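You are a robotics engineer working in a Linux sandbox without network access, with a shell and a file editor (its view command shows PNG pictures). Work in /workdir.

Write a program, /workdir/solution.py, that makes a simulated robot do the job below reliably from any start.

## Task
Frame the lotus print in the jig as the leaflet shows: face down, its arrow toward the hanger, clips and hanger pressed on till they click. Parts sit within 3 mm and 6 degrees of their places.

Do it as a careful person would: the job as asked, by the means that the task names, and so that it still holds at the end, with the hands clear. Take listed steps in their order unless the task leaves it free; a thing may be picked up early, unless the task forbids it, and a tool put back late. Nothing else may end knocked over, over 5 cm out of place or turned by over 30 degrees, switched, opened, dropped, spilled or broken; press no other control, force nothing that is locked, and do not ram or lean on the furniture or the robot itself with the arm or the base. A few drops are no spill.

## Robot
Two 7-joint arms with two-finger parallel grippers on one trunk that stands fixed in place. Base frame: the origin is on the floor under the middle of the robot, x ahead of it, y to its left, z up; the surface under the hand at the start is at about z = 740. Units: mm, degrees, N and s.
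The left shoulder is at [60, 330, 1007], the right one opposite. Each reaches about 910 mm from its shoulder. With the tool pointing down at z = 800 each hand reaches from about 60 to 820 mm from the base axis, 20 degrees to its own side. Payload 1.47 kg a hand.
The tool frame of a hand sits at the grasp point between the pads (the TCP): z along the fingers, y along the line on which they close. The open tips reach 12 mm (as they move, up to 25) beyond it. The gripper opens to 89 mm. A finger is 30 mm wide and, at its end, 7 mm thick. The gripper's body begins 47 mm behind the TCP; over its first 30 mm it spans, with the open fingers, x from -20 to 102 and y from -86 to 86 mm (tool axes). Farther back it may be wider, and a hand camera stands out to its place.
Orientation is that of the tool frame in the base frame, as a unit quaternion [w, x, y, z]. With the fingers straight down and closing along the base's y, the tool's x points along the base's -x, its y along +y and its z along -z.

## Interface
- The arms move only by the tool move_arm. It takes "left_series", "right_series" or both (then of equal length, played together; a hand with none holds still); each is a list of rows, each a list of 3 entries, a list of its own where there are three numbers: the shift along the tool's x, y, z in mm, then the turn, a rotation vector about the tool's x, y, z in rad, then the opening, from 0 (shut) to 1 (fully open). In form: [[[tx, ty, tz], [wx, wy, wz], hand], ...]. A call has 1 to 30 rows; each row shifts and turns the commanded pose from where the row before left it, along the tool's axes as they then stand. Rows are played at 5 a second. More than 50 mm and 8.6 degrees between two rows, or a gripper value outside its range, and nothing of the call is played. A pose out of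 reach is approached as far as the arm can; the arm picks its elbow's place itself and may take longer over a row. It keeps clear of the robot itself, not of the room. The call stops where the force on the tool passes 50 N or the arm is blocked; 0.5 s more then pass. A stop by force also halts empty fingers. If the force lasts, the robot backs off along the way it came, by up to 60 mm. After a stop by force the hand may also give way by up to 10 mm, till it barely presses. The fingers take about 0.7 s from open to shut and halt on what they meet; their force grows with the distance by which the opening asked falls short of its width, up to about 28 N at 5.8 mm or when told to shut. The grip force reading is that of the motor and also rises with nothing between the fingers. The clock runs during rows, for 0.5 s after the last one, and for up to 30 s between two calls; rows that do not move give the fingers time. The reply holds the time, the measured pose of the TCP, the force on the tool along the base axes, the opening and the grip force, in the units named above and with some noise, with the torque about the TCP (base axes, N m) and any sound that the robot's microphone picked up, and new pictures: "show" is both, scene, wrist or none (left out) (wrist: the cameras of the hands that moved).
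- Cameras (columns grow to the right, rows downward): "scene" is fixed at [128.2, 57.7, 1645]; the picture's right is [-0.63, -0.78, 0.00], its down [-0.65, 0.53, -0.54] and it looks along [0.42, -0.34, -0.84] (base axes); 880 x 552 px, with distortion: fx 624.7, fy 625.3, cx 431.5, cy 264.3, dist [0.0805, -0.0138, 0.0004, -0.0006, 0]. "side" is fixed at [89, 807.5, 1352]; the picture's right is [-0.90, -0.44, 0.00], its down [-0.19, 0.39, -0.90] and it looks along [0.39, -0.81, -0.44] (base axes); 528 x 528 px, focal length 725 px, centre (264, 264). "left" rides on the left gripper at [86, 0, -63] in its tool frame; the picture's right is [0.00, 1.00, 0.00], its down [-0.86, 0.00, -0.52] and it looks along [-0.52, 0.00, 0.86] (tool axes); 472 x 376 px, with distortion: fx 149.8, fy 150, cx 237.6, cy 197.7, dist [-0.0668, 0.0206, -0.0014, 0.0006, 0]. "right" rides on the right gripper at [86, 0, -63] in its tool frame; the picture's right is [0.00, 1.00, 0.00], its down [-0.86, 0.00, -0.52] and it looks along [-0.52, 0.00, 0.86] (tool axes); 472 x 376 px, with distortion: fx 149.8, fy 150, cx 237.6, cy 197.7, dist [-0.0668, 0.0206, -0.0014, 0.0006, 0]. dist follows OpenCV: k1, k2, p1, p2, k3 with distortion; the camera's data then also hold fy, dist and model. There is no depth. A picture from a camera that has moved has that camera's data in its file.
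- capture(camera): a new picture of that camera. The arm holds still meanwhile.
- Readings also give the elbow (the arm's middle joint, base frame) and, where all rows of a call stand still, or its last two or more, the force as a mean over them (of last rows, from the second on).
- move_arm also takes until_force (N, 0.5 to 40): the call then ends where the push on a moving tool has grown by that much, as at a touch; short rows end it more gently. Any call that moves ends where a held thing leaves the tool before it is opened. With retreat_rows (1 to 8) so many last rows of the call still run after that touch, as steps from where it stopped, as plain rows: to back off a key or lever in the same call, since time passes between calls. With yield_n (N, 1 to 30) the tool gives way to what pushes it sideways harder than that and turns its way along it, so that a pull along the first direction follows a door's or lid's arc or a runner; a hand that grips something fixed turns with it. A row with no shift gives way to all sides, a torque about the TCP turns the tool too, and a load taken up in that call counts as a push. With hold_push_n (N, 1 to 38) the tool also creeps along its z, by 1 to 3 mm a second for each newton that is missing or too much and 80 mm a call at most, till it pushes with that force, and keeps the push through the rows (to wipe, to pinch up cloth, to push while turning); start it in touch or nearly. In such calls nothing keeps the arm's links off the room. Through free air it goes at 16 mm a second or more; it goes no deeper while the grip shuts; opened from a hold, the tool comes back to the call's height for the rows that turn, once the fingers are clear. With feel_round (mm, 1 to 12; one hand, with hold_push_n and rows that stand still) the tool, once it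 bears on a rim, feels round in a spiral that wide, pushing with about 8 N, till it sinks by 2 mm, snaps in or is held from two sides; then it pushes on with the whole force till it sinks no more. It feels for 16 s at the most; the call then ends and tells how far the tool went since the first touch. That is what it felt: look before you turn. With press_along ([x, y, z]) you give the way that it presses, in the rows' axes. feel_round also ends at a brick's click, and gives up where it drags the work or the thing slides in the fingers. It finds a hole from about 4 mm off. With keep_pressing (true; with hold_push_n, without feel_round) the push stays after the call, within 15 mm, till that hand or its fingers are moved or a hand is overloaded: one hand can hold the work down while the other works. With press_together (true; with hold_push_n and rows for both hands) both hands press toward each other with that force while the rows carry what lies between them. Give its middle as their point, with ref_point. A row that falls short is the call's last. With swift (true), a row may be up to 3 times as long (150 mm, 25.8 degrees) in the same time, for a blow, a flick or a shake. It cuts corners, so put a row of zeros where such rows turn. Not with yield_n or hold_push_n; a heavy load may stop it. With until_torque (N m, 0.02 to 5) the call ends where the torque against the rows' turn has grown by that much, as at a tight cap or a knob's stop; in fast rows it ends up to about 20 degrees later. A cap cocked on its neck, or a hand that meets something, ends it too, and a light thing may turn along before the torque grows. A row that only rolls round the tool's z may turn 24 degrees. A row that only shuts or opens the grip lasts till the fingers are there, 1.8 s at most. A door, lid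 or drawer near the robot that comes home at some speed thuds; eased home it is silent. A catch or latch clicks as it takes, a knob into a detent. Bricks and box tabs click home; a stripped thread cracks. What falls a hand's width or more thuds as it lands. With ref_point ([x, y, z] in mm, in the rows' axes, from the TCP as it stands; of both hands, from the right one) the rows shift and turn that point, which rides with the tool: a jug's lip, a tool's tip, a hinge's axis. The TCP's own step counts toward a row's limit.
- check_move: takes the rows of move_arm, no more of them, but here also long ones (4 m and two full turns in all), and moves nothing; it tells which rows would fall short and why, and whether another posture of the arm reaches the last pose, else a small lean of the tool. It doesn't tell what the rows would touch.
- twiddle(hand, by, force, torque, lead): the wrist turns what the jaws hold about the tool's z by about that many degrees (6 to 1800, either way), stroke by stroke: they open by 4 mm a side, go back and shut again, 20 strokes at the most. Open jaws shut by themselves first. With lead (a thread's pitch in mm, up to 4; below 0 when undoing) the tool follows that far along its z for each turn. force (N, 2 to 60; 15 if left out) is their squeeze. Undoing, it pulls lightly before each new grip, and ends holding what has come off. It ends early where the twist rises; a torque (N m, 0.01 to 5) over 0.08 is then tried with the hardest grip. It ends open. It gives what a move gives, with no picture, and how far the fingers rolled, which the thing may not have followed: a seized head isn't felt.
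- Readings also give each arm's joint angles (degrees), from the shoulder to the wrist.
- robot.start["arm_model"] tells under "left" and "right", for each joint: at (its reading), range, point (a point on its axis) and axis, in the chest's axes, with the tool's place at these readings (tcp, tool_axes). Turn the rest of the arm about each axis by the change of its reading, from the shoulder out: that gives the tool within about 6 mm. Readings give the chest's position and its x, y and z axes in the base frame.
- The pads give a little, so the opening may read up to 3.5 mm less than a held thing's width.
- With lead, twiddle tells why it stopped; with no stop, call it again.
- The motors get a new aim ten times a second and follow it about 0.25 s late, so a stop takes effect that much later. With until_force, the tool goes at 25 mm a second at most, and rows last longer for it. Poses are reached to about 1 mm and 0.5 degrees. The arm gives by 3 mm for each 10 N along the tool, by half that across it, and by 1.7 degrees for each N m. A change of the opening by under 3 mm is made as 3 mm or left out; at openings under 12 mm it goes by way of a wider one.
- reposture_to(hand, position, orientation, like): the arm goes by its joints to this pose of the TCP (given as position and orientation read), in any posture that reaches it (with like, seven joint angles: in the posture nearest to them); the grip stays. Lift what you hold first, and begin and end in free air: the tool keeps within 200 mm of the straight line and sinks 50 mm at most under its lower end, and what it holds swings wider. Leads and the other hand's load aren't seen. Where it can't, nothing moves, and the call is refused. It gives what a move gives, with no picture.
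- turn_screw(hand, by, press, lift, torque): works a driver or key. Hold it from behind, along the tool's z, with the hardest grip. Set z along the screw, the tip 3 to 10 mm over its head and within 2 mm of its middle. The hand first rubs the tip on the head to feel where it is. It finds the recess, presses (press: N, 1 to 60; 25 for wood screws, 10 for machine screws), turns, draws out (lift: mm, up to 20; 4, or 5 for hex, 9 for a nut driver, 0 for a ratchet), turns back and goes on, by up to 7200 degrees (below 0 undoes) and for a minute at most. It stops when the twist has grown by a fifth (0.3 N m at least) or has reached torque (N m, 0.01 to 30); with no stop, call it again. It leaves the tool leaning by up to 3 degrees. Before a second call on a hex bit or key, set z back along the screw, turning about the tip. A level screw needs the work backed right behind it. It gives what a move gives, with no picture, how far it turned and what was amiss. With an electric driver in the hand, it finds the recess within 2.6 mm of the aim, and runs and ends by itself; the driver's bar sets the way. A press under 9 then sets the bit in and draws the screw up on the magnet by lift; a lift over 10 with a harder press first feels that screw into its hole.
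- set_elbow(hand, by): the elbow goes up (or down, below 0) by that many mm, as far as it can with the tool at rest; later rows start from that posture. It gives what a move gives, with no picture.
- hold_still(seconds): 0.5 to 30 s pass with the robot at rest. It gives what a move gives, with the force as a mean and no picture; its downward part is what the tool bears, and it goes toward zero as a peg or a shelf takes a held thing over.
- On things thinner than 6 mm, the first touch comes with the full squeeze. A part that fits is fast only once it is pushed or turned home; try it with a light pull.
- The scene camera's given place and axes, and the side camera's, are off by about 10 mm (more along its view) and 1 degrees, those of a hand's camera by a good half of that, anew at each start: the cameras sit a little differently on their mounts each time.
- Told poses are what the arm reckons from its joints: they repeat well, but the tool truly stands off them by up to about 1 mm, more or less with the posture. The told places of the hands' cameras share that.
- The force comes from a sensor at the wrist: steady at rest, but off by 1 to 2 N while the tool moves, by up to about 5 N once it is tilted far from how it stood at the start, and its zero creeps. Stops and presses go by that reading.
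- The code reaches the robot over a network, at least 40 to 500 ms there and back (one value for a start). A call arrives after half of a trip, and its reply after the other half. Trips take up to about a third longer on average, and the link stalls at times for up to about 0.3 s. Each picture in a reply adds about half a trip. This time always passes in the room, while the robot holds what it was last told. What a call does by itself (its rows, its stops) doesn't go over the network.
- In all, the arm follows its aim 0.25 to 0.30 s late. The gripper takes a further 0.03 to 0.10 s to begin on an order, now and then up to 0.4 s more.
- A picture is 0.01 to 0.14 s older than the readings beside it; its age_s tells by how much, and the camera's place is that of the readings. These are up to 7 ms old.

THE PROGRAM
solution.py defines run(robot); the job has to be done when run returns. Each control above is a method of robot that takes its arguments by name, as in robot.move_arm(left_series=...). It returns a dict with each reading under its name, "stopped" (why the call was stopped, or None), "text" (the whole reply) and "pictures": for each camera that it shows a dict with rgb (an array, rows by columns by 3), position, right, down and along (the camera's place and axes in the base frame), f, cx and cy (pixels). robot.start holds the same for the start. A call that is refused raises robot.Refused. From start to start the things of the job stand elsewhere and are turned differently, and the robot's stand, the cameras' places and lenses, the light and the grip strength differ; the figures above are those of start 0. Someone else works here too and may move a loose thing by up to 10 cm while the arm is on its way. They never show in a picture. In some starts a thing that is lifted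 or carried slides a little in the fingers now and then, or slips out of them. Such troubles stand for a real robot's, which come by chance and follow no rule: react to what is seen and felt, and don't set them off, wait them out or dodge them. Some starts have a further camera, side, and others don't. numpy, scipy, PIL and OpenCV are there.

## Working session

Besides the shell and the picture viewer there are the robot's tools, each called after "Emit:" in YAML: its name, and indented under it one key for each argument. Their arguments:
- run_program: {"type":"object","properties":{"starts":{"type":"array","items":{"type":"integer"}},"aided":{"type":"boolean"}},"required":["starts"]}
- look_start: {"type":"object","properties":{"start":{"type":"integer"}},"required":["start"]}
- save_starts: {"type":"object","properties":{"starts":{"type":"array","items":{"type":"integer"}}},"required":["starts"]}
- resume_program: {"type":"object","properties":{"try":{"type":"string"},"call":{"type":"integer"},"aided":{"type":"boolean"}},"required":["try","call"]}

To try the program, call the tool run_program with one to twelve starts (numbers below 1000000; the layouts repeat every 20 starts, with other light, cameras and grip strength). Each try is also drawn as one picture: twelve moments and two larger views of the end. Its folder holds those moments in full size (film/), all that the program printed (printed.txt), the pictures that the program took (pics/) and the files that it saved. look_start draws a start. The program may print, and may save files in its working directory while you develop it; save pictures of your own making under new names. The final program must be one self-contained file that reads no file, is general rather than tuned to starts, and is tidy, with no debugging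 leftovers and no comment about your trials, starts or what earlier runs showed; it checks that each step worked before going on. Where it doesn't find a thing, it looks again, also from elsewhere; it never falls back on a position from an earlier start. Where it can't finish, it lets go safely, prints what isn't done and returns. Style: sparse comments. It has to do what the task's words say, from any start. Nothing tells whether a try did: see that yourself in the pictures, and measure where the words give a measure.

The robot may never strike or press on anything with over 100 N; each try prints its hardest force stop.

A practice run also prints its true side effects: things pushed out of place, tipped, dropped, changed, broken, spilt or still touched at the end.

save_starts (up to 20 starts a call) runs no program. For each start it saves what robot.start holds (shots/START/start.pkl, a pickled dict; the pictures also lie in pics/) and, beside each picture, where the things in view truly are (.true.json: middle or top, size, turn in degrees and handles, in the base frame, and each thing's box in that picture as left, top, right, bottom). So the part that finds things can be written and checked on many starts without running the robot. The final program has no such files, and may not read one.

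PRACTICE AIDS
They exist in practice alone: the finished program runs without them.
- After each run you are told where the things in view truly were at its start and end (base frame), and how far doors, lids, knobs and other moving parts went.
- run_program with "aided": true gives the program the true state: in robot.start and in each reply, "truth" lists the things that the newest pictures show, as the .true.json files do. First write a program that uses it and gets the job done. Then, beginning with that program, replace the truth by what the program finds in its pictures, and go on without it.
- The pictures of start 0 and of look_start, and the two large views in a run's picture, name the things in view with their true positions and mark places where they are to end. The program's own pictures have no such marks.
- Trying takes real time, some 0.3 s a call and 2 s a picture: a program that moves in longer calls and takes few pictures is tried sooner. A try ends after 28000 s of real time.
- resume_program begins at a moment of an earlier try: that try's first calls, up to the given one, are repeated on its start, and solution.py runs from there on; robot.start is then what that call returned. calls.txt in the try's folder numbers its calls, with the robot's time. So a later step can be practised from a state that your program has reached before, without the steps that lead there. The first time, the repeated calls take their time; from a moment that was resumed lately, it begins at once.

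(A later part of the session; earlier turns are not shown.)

```bash
cd /workdir && cat src/p7_steps.py
```

```text
def corner_miss(body, off):
    """How far a body's corners are shifted by a pose, at most, along each axis."""
    return abs(apply(off, body.corners) - body.corners).max(0)


class Job(Bench):
    """The steps of the leaflet."""

    def shove(self, start, end, width=0):
        """Lowers the fingers beside a thing, to the ground at most, and pushes it along."""
        arm = self.arm
        arm.travel(shift(z=20) @ start, self.relief(), width)
        arm.failed.append(start)
        arm.reach(shift(z=-2.5) @ start, force=1.5, step=1.2, spare=4)
        above = arm.pose[2, 3] - start[2, 3]
        level = shift(z=above + 0.3 if arm.reply["stopped"] else 0)
        if above < 2.5:
            arm.reach(level @ start, level @ end, force=6, step=2)
        log('shoved', P(start), above, level[2, 3], (arm.pose - end)[:3, 3], arm.force)  #dbg
        arm.move(shift(*2 * unit((start - end)[:3, 3]) + Z) @ arm.pose, settle=0)
        arm.rise(30, 10)

    def free_bar(self, bar, seat):
        """Pushes a bar, or one beside it, so that there is room to grip it."""
        options, ground = [], self.ground(*self.loose)
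        for pushed in [other for other in self.bars() if other in self.loose and apart(other.middle, bar.middle) < 130]:
            before = pushed.T
            for start, end, pushed.T in list(bar_pushes(pushed, self.relief(pushed), ground)):
                grip = self.arm.is_new(start) and next(self.arm.untried(bar_grips(bar, self.jig @ seat, self.relief(bar))), None)
                if grip:
                    cost = apart(start[:3, 3], end[:3, 3]) + abs(inv(grip.in_hand)[0, 3]) + 6 * (BAR_WIDTH + 11 - grip.opening)
                    options.append((cost, start, end, pushed, pushed.T))
            pushed.T = before
        log('free bar', len(options), [round(o[0]) for o in options])  #dbg
        if not options:
            raise Lost(bar, "lies where it cannot be gripped")
        _, start, end, pushed, after = min(options, key=lambda item: item[0])
        self.shove(start, end)
        pushed.T = after
        self.find_fallen_bar(pushed)

    def pick_bar(self, kind, seat):
        """Takes the nearest bar of a kind that can be gripped, after a last look from just above it."""
        for _ in range(3):
            bars = sorted((bar for bar in self.loose if bar.kind == kind), key=lambda bar: apart(bar.middle, self.jig[:3, 3]))
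            pairs = ((bar, grip) for bar in bars for grip in self.arm.untried(bar_grips(bar, self.jig @ seat, self.relief(bar))))
            bar, grip = next(pairs, (bars[0], None))
            if grip:
                break
            self.free_bar(bar, seat)
        else:
            raise Lost(bar, "lies where it cannot be gripped")
        view = self.arm.travel(shift(z=28) @ grip.tool, self.relief(), grip.opening, look=True)
        T, share, _ = fit_pose([view], [bar.body], bar.T, [5, 5, 0.3, 0.3, 0.1, 3], self.scene(bar), radii=(7, 5, 3, 2, 1.5), spacing=3)
        log('bar again', (inv(bar.T) @ T)[:3, 3], rotvec_of(inv(bar.T) @ T), share)  #dbg
        if share < 0.45:
            raise Lost(bar)
        bar.T = T
        self.arm.take(bar, grip._replace(tool=bar.T @ inv(grip.in_hand)))
        return bar

    def hover(self, place):
        """Goes to the pose place(), which hangs on where the jig is, and gives a picture that shows the jig there."""
        for _ in range(3):
            view = self.arm.travel(place(), self.relief(), look=True)
            if self.sight_jig(view):
                return view
            self.find_jig()
        raise Trouble("the jig cannot be made out")

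    def sight_held(self, view, *sigmas, **options):
        """Refits the held thing; a sigma is how far it may have slid and turned in tool axes, and later ones must fit clearly better."""
        held = self.arm.held
        pads = shift(z=tip_reach(held.grip) - 5)

        def in_hand(x):
            return nudge(pads, x) @ inv(pads) @ held.in_hand

        def model(x, view):
            return [(held.body, view.seen(view.tool @ in_hand(x)))]

        fits = [(*fit([view], model, sigma, self.scene(held), start=[0, 0, 0, 0, pitch, 0], **options), rank)
                for rank, sigma in enumerate(sigmas) for pitch in ((0, 8, -8) if rank else (0,))]
        x, share, _, _ = max(fits, key=lambda item: item[1][0] - 0.06 * item[3])
        log('in hand', held.kind, x, np.array([f[1][0] for f in fits]))  #dbg
        if share[0] > 0.35:
            held.in_hand = in_hand(x)
        return share[0] > 0.35

    def lower_bar(self, seat):
        """Lowers the held bar wide of its neighbours, draws it in over the blocks and lays it down."""
        arm, bar = self.arm, self.arm.held

        def at(along, inward, z):
            return self.jig @ seat @ shift(along, inward, z) @ inv(bar.in_hand)

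        for places in ((0, 0.2), (0, 1), (1, 0.8), (-1, 0.8)), ((0, 2), (2, 1.2), (-2, 1.2), (0, -1), (0, 0.2)):
            self.sight_held(self.hover(lambda: at(0, -1.5, 24)), [3, 0.7, 0.3, 0.1, 0.1, 0.7], [4, 0.7, 4, 0.3, 8, 0.4], [4, 1, 4, 5, 8, 0.4],
                            radii=(6, 4, 3, 2, 1.5, 1.2), tinted=False)
            for along, inward in places:
                arm.move(at(along, -1.5, 19), 10)
                arm.touch(at(along, -1.5, 10.5), at(along, inward, 10.5), at(along, inward, -3), force=2.5, step=2)
                log('bar down', (inv(self.jig @ seat) @ arm.pose @ bar.in_hand)[:3, 3], arm.force, arm.reply['right_moment'])  #dbg
                if at(0, 0, 3)[2, 3] <= arm.pose[2, 3] < at(0, 0, 7)[2, 3]:
                    arm.touch(at(along, inward, -3), force=4, step=1)
                    log('bar pressed', (inv(self.jig @ seat) @ arm.pose @ bar.in_hand)[:3, 3], arm.force, arm.reply['right_moment'])  #dbg
                if arm.pose[2, 3] < at(0, 0, 3)[2, 3]:
                    return arm.release(7)
        arm.release(7)
        raise Lost(bar, "does not go down into the jig")

    def lying_at(self, kind, seat):
        """A loose thing that seems to have come down in its seat, or None. That is believed once for each thing taken."""
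        for thing in self.loose if self.arm.has_taken and not self.arm.held else ():
            off = inv(self.jig @ seat) @ thing.T
            miss = corner_miss(thing.body, off) if "bar" in kind else abs(off[:3, 3])
            if thing.kind == kind and (miss < ((6, 6, 9) if kind == "key" else (3.5, 2.5, 3.5))).all():
                self.arm.has_taken = False
                return thing
        return None

    def seat_bar(self, name):
        kind, seat = BAR_SEATS[name]
        for again in range(3):
            bar = None if again else self.lying_at(kind, seat)
            if bar is None:
                bar = self.arm.held or self.pick_bar(kind, seat)
                self.lower_bar(seat)
            view = self.see(apply(bar.T, (0, 30, 0)), yaw_of(self.jig @ seat) + 90, 170, 0, 0)
            self.sight_jig(view)
            fits = [fit_pose([view], [bar.body], T, [1, 2, 0.3, 0.2, 0.2, 1], self.scene(bar), tinted=False) for T in (self.jig @ seat, bar.T)]
            bar.T, share, _ = fits[int(fits[1][1] > fits[0][1] + 0.05)]
            miss = corner_miss(bar.body, inv(self.jig @ seat) @ bar.T)[1]
            log('bar seated', name, (inv(self.jig @ seat) @ bar.T)[:3, 3], rotvec_of(inv(self.jig @ seat) @ bar.T), share, miss, fits[0][1], fits[1][1])  #dbg
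            if share < 0.55:
                raise Lost(bar)
            if miss < 2.5:
                self.loose.remove(bar)
                self.seated[name] = bar, inv(self.jig) @ bar.T
                return
        raise Trouble(f"the {name} does not sit right")

    def grip_sheet(self, name, along=0.0):
        """Takes a sheet in the rack by its top edge."""
        arm, sheet = self.arm, Thing(name, SHEETS[name], None)
        G = hand((along, 0, SHEET_HEIGHT - 13 + tip_reach(THICK[name])), 180)
        self.sight_rack([arm.travel(shift(z=45) @ sheet_pose(self.rack, name, self.standing[name]) @ G, self.relief(), 44, look=True)])
        sheet.T = sheet_pose(self.rack, name, self.standing[name])
        arm.move(shift(z=18) @ sheet.T @ G)
        arm.take(sheet, Grip(sheet.T @ G, inv(G), THICK[name], 44))
        return sheet

    def draw_sheet(self, name, goal, along, lift):
        """Takes a sheet in the rack and draws it along between its rails."""
        arm, start = self.arm, self.standing[name]
        sheet = self.grip_sheet(name, along)
        before = arm.pose
        try:
            arm.reach(shift(z=lift) @ before, shift(*self.rack[:3, 0] * (goal - start) + lift * Z) @ before, force=4, step=5)
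        finally:
            self.standing[name] = start + (arm.pose - before)[:3, 3] @ self.rack[:3, 0]
        log('slid', name, goal, self.standing[name], arm.force)  #dbg
        return sheet

    def slide_sheet(self, name, goal, lean=0):
        """Moves a sheet along its rails, and leaves it leaning a little to one side."""
        arm = self.arm
        sheet = self.draw_sheet(name, goal, np.clip(10 - SHEET_X - (self.standing[name] + goal) / 2, -65, 65), 1.5)
        arm.move(shift(*self.rack[:3, 1] * 4 * lean - 1.5 * Z) @ arm.pose @ turn(X * 2 * lean), settle=0)
        arm.release(44 - sheet.grip)
        arm.rise(25, 12)

    def slides_for(self, points, margin):
        """Where to slide the sheets that stand in the way of some points (rack axes), and at what cost."""
        litter = np.concatenate([apply(inv(self.rack) @ part.T, WIRES[part.kind]) for part in self.loose if part.kind in PARTS])
        cost, slides = 0, {}
        for name, now in self.standing.items():
            near = points[(abs(points[:, 1] - SLOTS[name]) < margin) & (points[:, 2] < SHEET_HEIGHT + 8), 0] - SHEET_X
            back, forward = near.max(initial=-np.inf) + SHEET_HALF + 0.7 * margin, near.min(initial=np.inf) - SHEET_HALF - 0.7 * margin
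            if forward < now < back:
                track = litter[abs(litter[:, 1] - SLOTS[name]) < 4, 0] - SHEET_X
                goals = [min(back + 15, self.room[name])] * int(back < self.room[name]) + [max(forward - 8, -FORWARD)] * int(forward > -FORWARD)
                price, slides[name] = min([(1 + abs(goal) / 100 + 2 * (abs(track - goal) < SHEET_HALF + 2).any(), goal) for goal in goals], default=(np.inf, now))
                cost += price
        return cost, slides

    def pinch_plans(self, part):
        """Yields (cost, slides, None) for the grips of a part that the sheets can be cleared for."""
        tried = set()
        for grip in self.arm.untried(part_grips(part, self.relief(part, False), self.rack[:3, 0], lambda in_hand: False)):
            if grip.tool[:3, :3].round(2).tobytes() not in tried:
                tried.add(grip.tool[:3, :3].round(2).tobytes())
                points = np.r_[finger_points(grip.opening), housing_points(grip.opening)]
                cost, slides = self.slides_for(apply(inv(self.rack) @ grip.tool, np.r_[points, points - 15 * Z, points - 30 * Z]), 13)
                yield cost + len(tried) / 10, slides, None

    def rake_plans(self, part):
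        """Yields (cost, slides, stroke) for drawing a part along its lane with one of the open fingers."""
        corners, relief = apply(inv(self.rack) @ part.T, part.body.corners), self.relief(part, False)
        x, y, _ = corners.mean(0)
        lane = np.clip(60 * round(y / 60), -120, 120)
        for (way, goal), yaw, aside, width in itertools.product(((-1, -50), (1, 90)), (90, 270), (0, 1, -1, 2, -2), (WIDE, 70, 50)):
            start = way * ((way * corners[:, 0]).min() - 3 + width / 2)
            T = hand((start, lane + aside, 4.5 + tip_reach(width)), yaw)
            if way * (goal - x) > 10 and relief.gap(self.rack @ T, finger_points(width), 2) > 2 and strain(self.rack @ T) < 1:
                end = shift(goal - x + 3 * way) @ T
                cost, slides = self.slides_for(np.concatenate([apply(U, housing_points(width)) for U in (T, end)]), 6.5)
                wide = relief.gap(self.rack @ T, finger_points(width), 3) > 2
                yield cost + 2 + way / 2 + abs(aside) / 10 - wide, slides, (T, end, width)

    def make_room(self, part):
        """Slides sheets along their rails, and a part along its lane, so that the hand can get at it; tells whether there was a way."""
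        cost, slides, stroke = min([*self.pinch_plans(part), *self.rake_plans(part)], key=lambda plan: plan[0], default=(np.inf, {}, None))
        log('make room', apply(inv(self.rack), part.middle), cost, slides, stroke and (P(stroke[0]), P(stroke[1]), stroke[2]))  #dbg
        if cost == np.inf:
            return False
        for name, goal in slides.items():
            self.slide_sheet(name, goal, np.sign(SLOTS[name] - apply(inv(self.rack), part.middle)[1]))
        if stroke:
            self.rake(part, *stroke)
        return True

    def rake(self, part, start, end, width):
        arm = self.arm
        self.sight_rack([arm.travel(self.rack @ shift(z=140) @ start, self.relief(), width, look=True)])
        arm.reach(self.rack @ shift(z=26) @ start, step=5)
        arm.reach(self.rack @ start, force=2.5, step=2)
        above = (inv(self.rack) @ arm.pose - start)[2, 3]
        if above < 3:
            arm.reach(self.rack @ shift(z=2 * above) @ end, force=4, step=5)
            part.T = shift(*(arm.pose - self.rack @ start)[:2, 3]) @ part.T
        log('raked', above, (inv(self.rack) @ arm.pose - end)[:3, 3], arm.force)  #dbg
        arm.rise(135, 15, settle=0)

    def set_down(self):
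        """Lays the held small part on the empty board, as near to upright as the wrist can tip it."""
        arm, part = self.arm, self.arm.held
        relief, options = self.relief(), []
        pitch, _ = tipping(part.kind, part.in_hand)
        points = np.r_[arm.load(), finger_points(part.grip), finger_points(part.grip + 10)]
        for x, y, yaw in itertools.product((-70, -20, 30), (-50, 0), range(0, 360, 20)):
            spot, T = apply(self.board, (x, y, 0)), hand((0, 0, 0), yaw, pitch)
            T = shift(*(spot - apply(T, part.in_hand[:3, 3]))[:2], spot[2] - apply(T, points)[:, 2].min()) @ T
            crowd = sum(apart(thing.middle, spot) < 45 for thing in self.loose if thing is not part)
            if relief.gap(T, housing_points(part.grip + 10), 8) > 3:
                options.append((crowd + max(strain(T), strain(shift(z=40) @ T)) + apart(spot, SHOULDER) / 1000 + abs(wrist_turn(T)) / 900, T))
        if not options:
            raise Trouble(f"there is no room to lay the {part.kind} down")
        T = min(options, key=lambda item: item[0])[1]
        arm.travel(shift(z=14) @ T, relief, settle=0)
        arm.reach(shift(z=-4) @ T, force=1.5, step=2)
        log('set down', part.kind, pitch, _, arm.pose[2, 3] - T[2, 3], arm.force)  #dbg
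        arm.release(12)
        arm.rise(25, 8)
        self.loose.remove(part)
        self.loose.insert(0, part)

    def seat_poses(self, part, in_hand, seat, relief):
        """The easy tool poses, best first, that have a held part at its seat."""
< truncated lines 262-446 >
...] - before
        arm.rise(25, 12, settle=0)
        if height > 1.8 and not arm.clicked or height < -4:
            raise Lost(part, "has not gone home")
        self.loose.remove(part)
        self.seated[name] = part, seen
        if kind != "key" and not arm.clicked:
            self.doubts.append(f"the {name} has not clicked")

    def pick_sheet(self, name):
        """Takes a sheet out of the rack, low and leaning toward the jig, round the front of those in between."""
        arm, between = self.arm, [other for other in self.standing if SLOTS[other] > SLOTS[name]]
        flip = self.sight_print() if name == "print" else np.eye(4)
        for other in between:
            if self.standing[other] < self.room[other] - 8:
                self.slide_sheet(other, self.room[other])
        goal = min([-10] + [self.standing[other] - 2 * SHEET_HALF - 14 for other in between])
        sheet = self.draw_sheet(name, goal if goal > -FORWARD else -10, -22, 15)
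        slid = self.standing.pop(name)
        grip, sheet.in_hand = inv(sheet.in_hand), sheet.in_hand @ flip
        way = [sheet_pose(self.rack, name, slid) @ shift(0, y, z) @ turn(X * -lean) @ grip for y, z, lean in ((0, 36, 3), (10, 40, LEAN))]
        if between and slid > goal + 8:
            arm.rise(30, 8)
            return
        arm.play(line(arm.pose, way[0], 8) + line(*way, 15))
        if between:
            arm.move(shift(*self.rack[:3, 1] * (SLOTS["mount"] + 10 - SLOTS[name])) @ way[1], 35, 0)

    def sight_print(self):
        """How the print in the rack is turned from face toward the jig and arrow away from the robot."""
        for side in -100, 70, -140:
            views = [self.see(apply(sheet_pose(self.rack, "print", self.standing["print"]), (0, side, 0)), 180, 220, 50, 10)]
            self.sight_rack(views)
            T = sheet_pose(self.rack, "print", self.standing["print"])
            for flip, lean in itertools.product(SHEET_FLIPS, (0, 4, -4)):
                if shows_arrow(views, T @ turn(X * lean) @ flip):
                    return flip
        raise Trouble("the print's arrow is not to be seen")

    def landing(self, name, in_hand):
        """The jig's axes, turned so that a sheet's held edge ends toward y; the sheet's half sizes and its tool pose from its foot's corner."""
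        tool = lying(name) @ inv(in_hand)
        quarters = round((bearing(-tool[:3, 2]) - 90) / 90)
        size = np.roll([SHEET_HALF, SHEET_HEIGHT / 2], quarters)
        return turn(Z * 90 * quarters), size, inv(turn(Z * 90 * quarters) @ shift(*-size, THICK[name] / 2) @ turn(X * -90)) @ tool

    def lower_sheet(self, level):
        """Stands the held sheet aslant in the rebate, one corner first, and lets it down on one finger."""
        arm, sheet = self.arm, self.arm.held
        turned, size, grip = self.landing(sheet.kind, sheet.in_hand)
        (wall_x, wall_y), upright = size + 1, np.cos(np.radians(LEAN))
        dip = np.degrees(np.arcsin(21 / (2 * size[0] - 12) / upright))

        def standing(x, y, z, dip):
            return self.jig @ turned @ shift(x, y, z) @ turn(X * -LEAN) @ turn(Y * -dip) @ grip

        def corner():
            return inv(self.jig @ turned) @ arm.pose @ inv(grip)

        # The first sheet's corner comes down inside the lip, on the jig's floor.
        inset, sunk = (13, LIP) if level == LIP else (10, 0)
        x, y = inset - wall_x, inset - wall_y
        self.hover(lambda: standing(x, y, BAR_HEIGHT + 16, dip))
        arm.move(standing(x, y, level + 11, dip), 8, 0)
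        arm.reach(standing(x, y, level - sunk - 8, dip), force=1.5, step=1, spare=11)
        floor = corner()[2, 3] + sunk
        log('sheet corner', sheet.kind, corner()[:3, 3] - (x, y, level - sunk), arm.force, arm.reply['right_moment'])  #dbg
        arm.move(standing(x, y, floor + 2, dip))
        found = arm.touch(standing(-wall_x - 9, y, floor + 2, dip), force=1.5, step=0.8)
        log('sheet wall', found, corner()[:3, 3] - (-wall_x, y, level), arm.force, arm.reply['right_moment'])  #dbg
        x = corner()[0, 3] + 1.2 - (BAR_HEIGHT - level - 2) / upright * np.tan(np.radians(dip))
        arm.play([standing(x, y, floor + 1.5, angle) for angle in np.linspace(dip, 3.5, 4)[1:]])
        found = arm.play([standing(x, y, floor + 1.5, angle) for angle in np.arange(3, -6, -0.45)], until_force=1.2)
        dip = np.degrees(np.arcsin(corner()[2, 0] / upright)) + 0.6
        log('sheet level', found, dip, corner()[:3, 3] - (-wall_x, y, level), arm.force, arm.reply['right_moment'])  #dbg
        arm.move(standing(x, y, floor + 1.5, dip))
        found = arm.touch(standing(x, -wall_y - 6, floor + 1, dip), force=1.5, step=0.8)
        log('sheet foot', found, corner()[:3, 3] - (-wall_x, -wall_y, level), arm.force, arm.reply['right_moment'])  #dbg
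        arm.held = None
        for width in 14, 26, 40:
            arm.jaws(width)
        frame, radius = self.jig @ turned, 2 * size[1] - 15
        tip = min(apply(inv(frame) @ arm.pose, [(0, side * 20, tip_reach(40)) for side in (1, -1)]), key=lambda point: point[2])
        angles = np.linspace(np.arctan2(tip[2] - level, tip[1] + wall_y), np.arcsin((BAR_HEIGHT + 6.5 - level) / radius), 9)[1:]
        way = [(tip[0], radius * np.cos(a) - wall_y, level + radius * np.sin(a)) for a in angles]
        way += [(tip[0], y, way[-1][2]) for y in np.linspace(way[-1][1], wall_y + 12, 9)[1:]]
        poses = [shift(*frame[:3, :3] @ (point - tip)) @ arm.pose for point in way]
        lifts = np.maximum(1.5 - self.relief().gap(poses, finger_points(40), 5), 0)
        arm.play([shift(z=lift) @ T for lift, T in zip(lifts, poses)], 1)
        arm.rise(30)
        self.seated[sheet.kind] = sheet, shift(z=level) @ lying(sheet.kind)

    def sheet_grip(self, sheet, relief):
        """A way to take a fallen sheet from which it can be laid, or None."""

        def can_lay(in_hand):
            turned, size, grip = self.landing(sheet.kind, in_hand)
            return strain(self.jig @ turned @ shift(*-size, BAR_HEIGHT) @ turn(X * -LEAN) @ grip) < 1

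        return next((pair for pair in sheet_grips(sheet, relief, can_lay) if self.arm.is_new(pair[0].tool)), None)

    def scoop_sheet(self, sheet, grip, risen):
        """Puts one finger under a fallen sheet's edge, lifts that till the sheet lies along the pads, and shuts them."""
        arm = self.arm
        arm.travel(grip.tool @ shift(z=-30), self.relief(), grip.opening)
        arm.failed.append(grip.tool)
        if not arm.reach(grip.tool, force=2.5, step=2) and np.linalg.norm((arm.pose - grip.tool)[:3, 3]) > 3:
            raise Lost(sheet, "has something in its way")
        arm.jaws(0)
        log('scoop shut', arm.width, arm.force, arm.reply['right_moment'])  #dbg
        arm.move(risen, 6, 2)
        log('scooped', arm.width, arm.force, arm.reply['right_moment'])  #dbg
        if not grip.width / 3 < arm.width < grip.width + 2:
            arm.jaws(grip.opening)
            raise Lost(sheet, "was missed by the fingers")
        arm.failed.pop()
        self.loose.remove(sheet)
        arm.held, sheet.grip, sheet.in_hand = sheet, grip.width, grip.in_hand
        arm.rise(30, 10)

    def sheet_pushes(self, sheet, relief):
        """Yields pushes, best first, that bring a fallen sheet into the rebate, or else an edge of it over a gap."""
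        ground, foot, options = self.ground(), grid(shift(), (-88, 89), (-63, 64), 3.5).reshape(-1, 3), []
        level = sheet.T @ inv(lying(sheet.kind))
        level = level @ turn(X * 180 * (level[2, 2] < 0))
        off = inv(self.jig) @ sheet.T @ inv(lying(sheet.kind))
        for E, half in SHEET_EDGES:
            edge, spots = sheet.T @ E, half * np.array([0, 0.25, -0.25, 0.4, -0.4, 0.6, -0.6, 0.8, -0.8])
            way = unit(-edge[:3, 2] * (1, 1, 0))
            if abs(off[:2, 3]).max() < 40 and abs(yaw_of(off)) < 15 and off[2, 2] > 0:
                # A push toward the end that lags behind also turns the sheet square.
                square = apply(turn(Z * -yaw_of(off)), way)
                lag, out = -edge[:3, 0] @ square, (self.jig[:3, 3] - sheet.middle) @ square
                most = out + half * abs(lag)
                options += [(abs(x - 4500 * lag / most) / 2000 - most / 100, apply(edge, x * X), square, out + x * lag + 4) for x in spots if most > 0.3]
            before = ground.resting(level, foot)
            for distance in range(4, 90, 4):
                T = ground.resting(shift(*way * distance) @ level, foot)
                if T[2, 3] > before[2, 3] + 1.8 or self.is_in_way(T, foot):
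                    break
                moved, before = Thing(sheet.kind, sheet.body, T @ inv(level) @ sheet.T), T
                if distance % 12 == 0 and self.sheet_grip(moved, relief):
                    options += [(distance + abs(x) / 2, apply(edge, x * X), way, distance + 3) for x in spots]
                    break
        for _, point, way, distance in sorted(options, key=lambda item: item[0]):
            push = edge_push(sheet, point, way, distance, relief)
            if push and self.arm.is_new(push[0], 4):
                yield push

    def is_in_way(self, T, points):
        """Whether a standing sheet is in the way of some points."""
        return any(SHEET_ROOM.distance(sheet_pose(self.rack, name, slid), apply(T, points) + 3 * Z).min() < 0 for name, slid in self.standing.items())

    def regain_sheet(self, sheet, level):
        """Gets a fallen sheet back into the hand, unless it can be pushed into the rebate."""
        seat = shift(z=level) @ lying(sheet.kind)
        for _ in range(6):
            if sheet not in self.loose:
                return
            off = apply(inv(self.jig) @ sheet.T, sheet.body.corners) - apply(seat, sheet.body.corners)
            if abs(off).max() < 4.5 and off[:, 2].max() < 3.5:
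                self.loose.remove(sheet)
                self.seated[sheet.kind] = sheet, seat
                return
            relief = self.relief(sheet)
            grip = self.sheet_grip(sheet, relief)
            log('fallen sheet', off.mean(0), grip and (P(grip[0].tool), P(grip[1]), inv(grip[0].in_hand)[:3, 3]))  #dbg
            if grip:
                return self.scoop_sheet(sheet, *grip)
            push = next(self.sheet_pushes(sheet, relief), None)
            if push is None:
                break
            self.shove(*push)
            sheet.T = shift(*(self.arm.pose - push[0])[:2, 3] * 0.8) @ sheet.T
            self.find_sheet(sheet)
        raise Lost(sheet, "cannot be taken up again")

    def lay_sheet(self, name):
        level = LIP + sum(THICK[layer] for layer in LAYERS[:LAYERS.index(name)])
        for sheet in [thing for thing in self.loose if thing.kind == name]:
            self.regain_sheet(sheet, level)
        if name in self.standing:
            self.pick_sheet(name)
        if self.arm.held:
            self.lower_sheet(level)
        sheet, seat = self.seated[name]
        view = self.see(self.jig[:3, 3], 180, 200, 0, 0, 0)
        self.sight_jig(view)
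        sheet.T, top = self.jig @ seat, level + THICK[name]
        there = sheet_evidence([view], name, np.array([sheet.T]), 4, ())[0]
        heights = [self.feel_height((end * (REBATE_X - 24), end * (REBATE_Y - 11), top), above=BAR_HEIGHT + 14 - top) for end in (1, -1)]
        log('sheet heights', name, np.array(heights), there, name == "print" and shows_arrow([view], sheet.T))  #dbg
        if max(heights) > 2.5 or there < 0.4 or name == "print" and not shows_arrow([view], sheet.T):
            del self.seated[name]
            raise Lost(sheet, "does not lie flat in the rebate")

    def recover(self, trouble):
        if not self.arm.held:
            self.arm.move(self.arm.pose @ shift(z=-35), 15)
        if isinstance(trouble, Lost):
            thing = trouble.thing
            if thing.kind in PARTS:
                self.loose.remove(thing)
                self.look_round(thing.middle, thing.kind)
            elif thing.kind in SHEETS:
                self.find_sheet(thing)
            else:
                self.find_fallen_bar(thing)

    def attempt(self, step, *arguments):
        """Does a step, with a few more tries after a trouble; tells whether it is done."""
        trouble = None
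        for _ in range(7):
            try:
                if trouble:
                    self.recover(trouble)
                step(*arguments)
                return True
            except Trouble as error:
                trouble = error
                print(*arguments, error)
                log(traceback.format_exc())  #dbg
        return False

    def survey(self):
        self.arm.park_left()
        self.calibrate()
        self.find_rack()
        self.find_bars()
        self.find_parts()

    def assemble(self):
        """Does the steps in the leaflet's order, as far as they can be done."""
        keys = [name for name, (kind, _) in PART_SEATS.items() if kind == "key"]
        steps = [(self.seat_bar, name) for name in BAR_SEATS] + [(self.seat_part, name) for name in keys]
        steps += [(self.lay_sheet, name) for name in LAYERS] + [(self.find_parts,)] + [(self.seat_part, name) for name in PART_SEATS]
        for step, *name in steps:
            if name and name[0] in self.seated:
                continue
            ckpt(self, name[0] if name else "parts")  #dbg
            if not self.attempt(step, *name):
                self.let_go()
                if step != self.seat_part:
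                    return

    def let_go(self):
        """Lays whatever the hand holds on the board."""
        arm = self.arm
        if arm.held:
            relief, over = self.relief(), shift(*self.board[:2, 3] - apply(arm.pose, arm.load().mean(0))[:2]) @ arm.pose
            poses = [shift(x, y) @ over for x in (0, -50) for y in range(-120, 121, 15)]
            T = min((shift(z=12 - relief.hand_gap(T, arm.width + 30, 4, arm.load())) @ T for T in poses), key=lambda T: T[2, 3] + 20 * strain(T))
            arm.travel(T, relief)
            arm.reach(shift(z=-25) @ T)
            arm.release(30)
            arm.move(arm.pose @ shift(z=-40), 10)

    def undone(self):
        return [f"the {name} is not in place" for name in (*BAR_SEATS, *LAYERS, *PART_SEATS) if name not in self.seated] + self.doubts


def run(robot):
    job = Job(robot)
    if RESUME: restore(job, RESUME)  #dbg
    try:
        if RESUME: job.survey = lambda: 0  #dbg
        if job.attempt(job.survey):
            job.assemble()
    except Exception as error:
        print("Stopped:", error)
        log(traceback.format_exc())  #dbg
    for last in job.let_go, lambda: job.arm.rise(max(1000 - job.arm.pose[2, 3], 0), 20):
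        try:
            last()
        except Trouble as error:
            print(error)
    print("Not done: " + "; ".join(job.undone()) if job.undone() else "The print is framed.")
    job.arm.look(); log('real', time.time() - D.t0, job.undone())  #dbg
```

```bash
cd /workdir && sed -n 258,450p src/p7_steps.py
```

```text
        self.loose.insert(0, part)

    def seat_poses(self, part, in_hand, seat, relief):
        """The easy tool poses, best first, that have a held part at its seat."""
        poses = [self.jig @ seat @ turn(Z * flip) @ inv(in_hand) for flip in ((0, 180) if part.kind == "key" else (0,))]
        return sorted((T for T in poses if strain(T) < 0.8 and relief.gap(T, housing_points(26), 4) > 0), key=strain)

    def choose(self, kind, seat, grips):
        """The loose part to take next: one that is in the way at the seat, one of the kind, or one that is in the way of these."""
        for look in None, self.find_parts, lambda: self.look_round(self.jig[:3, 3], kind), lambda: self.look_round(self.board[:3, 3], kind):
            if look:
                look()
            small = [part for part in self.loose if part.kind in PARTS]
            at_seat = [part for part in small if apart(part.middle, apply(self.jig, seat[:3, 3])) < 42]
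            wanted = [part for part in small if part.kind == kind]
            beside = [part for part in small if part.kind != kind and any(apart(part.middle, other.middle) < 45 for other in wanted)]
            for parts in at_seat, wanted, beside:
                for part in parts:
                    if next(grips(part), None):
                        return part
                for part in parts:
                    self.inspect(part)
                    if next(grips(part), None) or self.standing and self.make_room(part):
                        return part
            if wanted and look:
                raise Trouble(f"no {kind} can be reached")
        raise Trouble(f"no {kind} is to be found")

    def fetch(self, kind, seat):
        """Gets a part into the hand so that it can go to its seat, setting it upright on the board first if need be."""
        arm = self.arm

        def grips(part):
            relief = self.relief(part)
            return arm.untried(part_grips(part, relief, self.rack[:3, 0], lambda in_hand: part.kind == kind and self.seat_poses(part, in_hand, seat, relief)))

        for _ in range(7):
            part = self.choose(kind, seat, grips)
            self.inspect(part)
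            grip = next(grips(part), None)
            if grip is None:
                continue
            log('pinch', part.kind, P(part.T), grip[2:], np.round(yaw_and_lean(grip.tool)[0]), yaw_and_lean(grip.tool)[1], grip.in_hand[:3, 3])  #dbg
            view = arm.travel(grip.tool @ shift(z=-30), self.relief(), grip.opening, look=True)
            if view.shows(part.middle, self.scene(part)):
                evidence, area, _ = Patch(view, part.kind, part.middle, self.scene(part)).evidence(part.T)
                log('last look', part.kind, evidence / (area + 1), area)  #dbg
                if evidence < 0.1 * area:
                    raise Lost(part)
            arm.take(part, grip)
            arm.move(arm.pose @ shift(z=-30), 12, 0)
            if grip.direct:
                return part
            self.set_down()
        raise Trouble(f"no {kind} comes to lie so that it can be gripped")

    def aim_part(self, seat):
        """Shows the camera the held part over its seat; gives that seat, as seen, and the tool pose that has the part in it."""
        arm, part = self.arm, self.arm.held
        key = part.kind == "key"
        mark = shift(z=6 if key else -7)
        for first in 0, 2:
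            poses = self.seat_poses(part, part.in_hand, seat, self.relief())
            if not poses:
                break
            around = apply(self.jig @ seat @ mark, 1.2 * POCKET.corners if key else np.c_[disc(0, 0, 5.5, 8), np.full(8, 3)])
            for back, height in ((0, 26), (7, 26), (7, 33), (14, 33), (20, 40))[first:]:
                T = shift(*height * Z - back * unit(poses[0][:3, 0] * (1, 1, 0))) @ poses[0]
                if in_sight(apply(T, MOUNT[:3, 3]), around, [(part.body, T @ part.in_hand)]):
                    break
            view = arm.travel(T, self.relief(), look=True)
            if not self.sight_held(view, [1.5, 0.4, 0.01, 0.01, 0.01, 0.3], spacing=1.5):
                break
            if key:
                found = find_pocket(view, self.jig @ seat @ mark, self.things())
            else:
                found = find_pin(view, apply(self.jig @ seat, mark[:3, 3]), [(part.body, part.T)])
                found = None if found is None else flat(*found, yaw_of(self.jig @ seat))
            if found is not None:
                log('seat', part.kind, back, height, (inv(self.jig @ seat) @ found @ inv(mark))[:3, 3], yaw_of(inv(self.jig @ seat) @ found))  #dbg
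                goals = [found @ inv(mark) @ turn(Z * flip) @ inv(part.in_hand) for flip in (0, 180)]
                return inv(self.jig) @ found @ inv(mark), min(goals, key=lambda T: np.linalg.norm(rotvec_of(inv(arm.pose) @ T)))
            self.find_jig()
        return None, None

    def feel_in(self, goal):
        """Dabs the held part down round a tool pose till it sinks into its pocket or onto its pin; tells whether it did."""
        arm, part = self.arm, self.arm.held
        key = part.kind == "key"
        rim, inside = (11.6, 9.0) if key else (4.5, -1.0)
        sight = apply(goal, MOUNT[:3, 3]) - apply(goal, part.in_hand[:3, 3])
        level, slant = flat(*goal[:3, 3], bearing(sight)), np.hypot(*sight[:2]) / sight[2]
        arm.move(shift(z=rim + 9) @ goal, 10, 2)
        arm.zero = arm.force  #dbg
        top, dabs = rim, []
        for _ in range(20):
            # What is lower in the hand than it was taken to be is also farther from the camera.
            slid = np.array([0.85 * slant * (top - rim), 0])
            bottom = max(top - 2.3, inside)
            spot = likeliest_spot(np.mean(self.offsets[key], 0) + slid, dabs, bottom)
            T = shift(*level[:3, :2] @ spot) @ goal
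            arm.touch(shift(z=top + 2.5) @ T, shift(z=top - rim - 1) @ T, force=4.5, step=1.2)
            dabs.append(apply(inv(level), arm.pose[:3, 3]))
            log('dab', part.kind, spot, dabs[-1], arm.force - arm.zero, arm.reply['right_moment'])  #dbg
            if dabs[-1][2] > rim + 5.5:
                break
            if dabs[-1][2] < bottom:
                self.offsets[key].append(dabs[-1][:2] - slid)
                log('entered', part.kind, len(dabs), dabs[-1], top, slant, yaw_and_lean(goal))  #dbg
                return True
            top = max(dab[2] for dab in dabs[-4:])
            arm.rise(top + 3 - dabs[-1][2], settle=0)
        return False

    def sight_part(self, part, seat):
        """Measures a part that should be in its seat, from two sides; gives its pose in the seat's axes, or None."""
        along = yaw_of(self.jig @ seat)
        views = [self.see(apply(self.jig @ seat, part_middle(part.kind)), yaw, 105, 25, 10)
                 for yaw in sorted((along + 45 + 90 * np.arange(4)) % 360, key=lambda yaw: abs(yaw - 180))[:2]]
        fits = [fit_pose(views, [part.body], self.jig @ seat @ turn(Z * yaw), [1.5, 1.5, 0.5, 0.3, 0.3, 6], self.scene(part), spacing=1.5) for yaw in (0, 8, -8, 18, -18)]
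        T, share, _ = max(fits, key=lambda item: item[1])
        log('seated', part.kind, (inv(self.jig @ seat) @ T)[:3, 3], rotvec_of(inv(self.jig @ seat) @ T), share, _, [(round(yaw_of(inv(self.jig @ seat) @ f[0]), 1), round(f[1], 2)) for f in fits])  #dbg
        return inv(self.jig @ seat) @ T if share > 0.45 else None

    def twist(self, part, seat, angle):
        """Turns a clip or the hanger on its pin."""
        arm = self.arm
        yaw = min(yaw_of(self.jig @ seat) + 180 * np.arange(2), key=lambda yaw: strain(hand(apply(self.jig, seat[:3, 3]), yaw)) + abs(wrap(yaw - 180)) / 900)
        T = hand(apply(self.jig @ seat, (0, 0, tip_reach(14) - 2)), yaw)
        arm.travel(shift(z=22) @ T, self.relief(), 26)
        arm.reach(T)
        arm.jaws(0)
        arm.play(line(arm.pose, arm.pose @ turn(Z * -angle), degrees=3), 1)
        log('twisted', angle, arm.width, arm.force, arm.reply['right_moment'])  #dbg
        arm.jaws(26)
        arm.rise(25, 12, settle=0)

    def square_corner(self, seat):
        """Pushes two bars out against the jig's blocks, so that the halves of their key's pocket meet."""
        signs, relief = np.r_[np.sign(seat[:2, 3]), 0], self.relief()
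        point = signs * (REBATE_X, REBATE_Y, 0) + Z * (BAR_HEIGHT - 7 + tip_reach(0))
        for yaw in sorted((bearing(signs) + 90 * np.arange(4)) % 360, key=lambda yaw: abs(yaw - 180)):
            start, end = (self.jig @ hand(point - back * unit(signs), yaw) for back in (29, 19.5))
            if strain(start) < 0.9 and relief.hand_gap(start, 0, 2) > 1:
                return self.shove(start, end)

    def start_part(self, kind, seat):
        """Gets a part into its pocket or onto its pin and lets it go; gives the part and its seat as seen."""
        arm = self.arm
        part = arm.held or self.fetch(kind, seat)
        for _ in range(2):
            seen, goal = self.aim_part(seat)
            if goal is not None and self.feel_in(goal):
                arm.release(7)
                arm.rise(25, 10, settle=0)
                part.T = self.jig @ seen
                return part, seen
        self.set_down()
        if self.missing(kind):
            self.look_round(apply(self.jig, seat[:3, 3]), kind)
        if kind == "key":
            self.square_corner(seat)
        raise Trouble(f"the {kind} does not find its place")

    def align(self, part, seat):
        """Turns a clip or the hanger on its pin till it points the right way; once pressed on, it turns no more."""
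        for limit in 2, 2.5, 3, 4:
            T = self.sight_part(part, seat)
            if T is None or np.linalg.norm(T[:3, 3] - Z) > 3:
                raise Lost(part, "is not on its pin")
            if abs(yaw_of(T)) < limit:
                return
            self.twist(part, seat, -yaw_of(T))
        raise Lost(part, "does not turn on its pin")

    def seat_part(self, name):
        arm, (kind, seat) = self.arm, PART_SEATS[name]
        arm.clicked, seen = False, seat
        part = self.lying_at(kind, seat)
        if part is None:
            part, seen = self.start_part(kind, seat)
        if kind != "key" and not arm.clicked:
            self.align(part, seen)
        height = self.feel_height(apply(seen, (0, 0, HALF_HEIGHT[kind])), above=14)
        log('height', name, height)  #dbg
        if height < 3.5 if kind != "key" else height > 1:
            before = arm.pose[2, 3]
            arm.push(20 if kind == "key" else 34)
            height += arm.pose[2, 3] - before
        arm.rise(25, 12, settle=0)
        if height > 1.8 and not arm.clicked or height < -4:
            raise Lost(part, "has not gone home")
        self.loose.remove(part)
```

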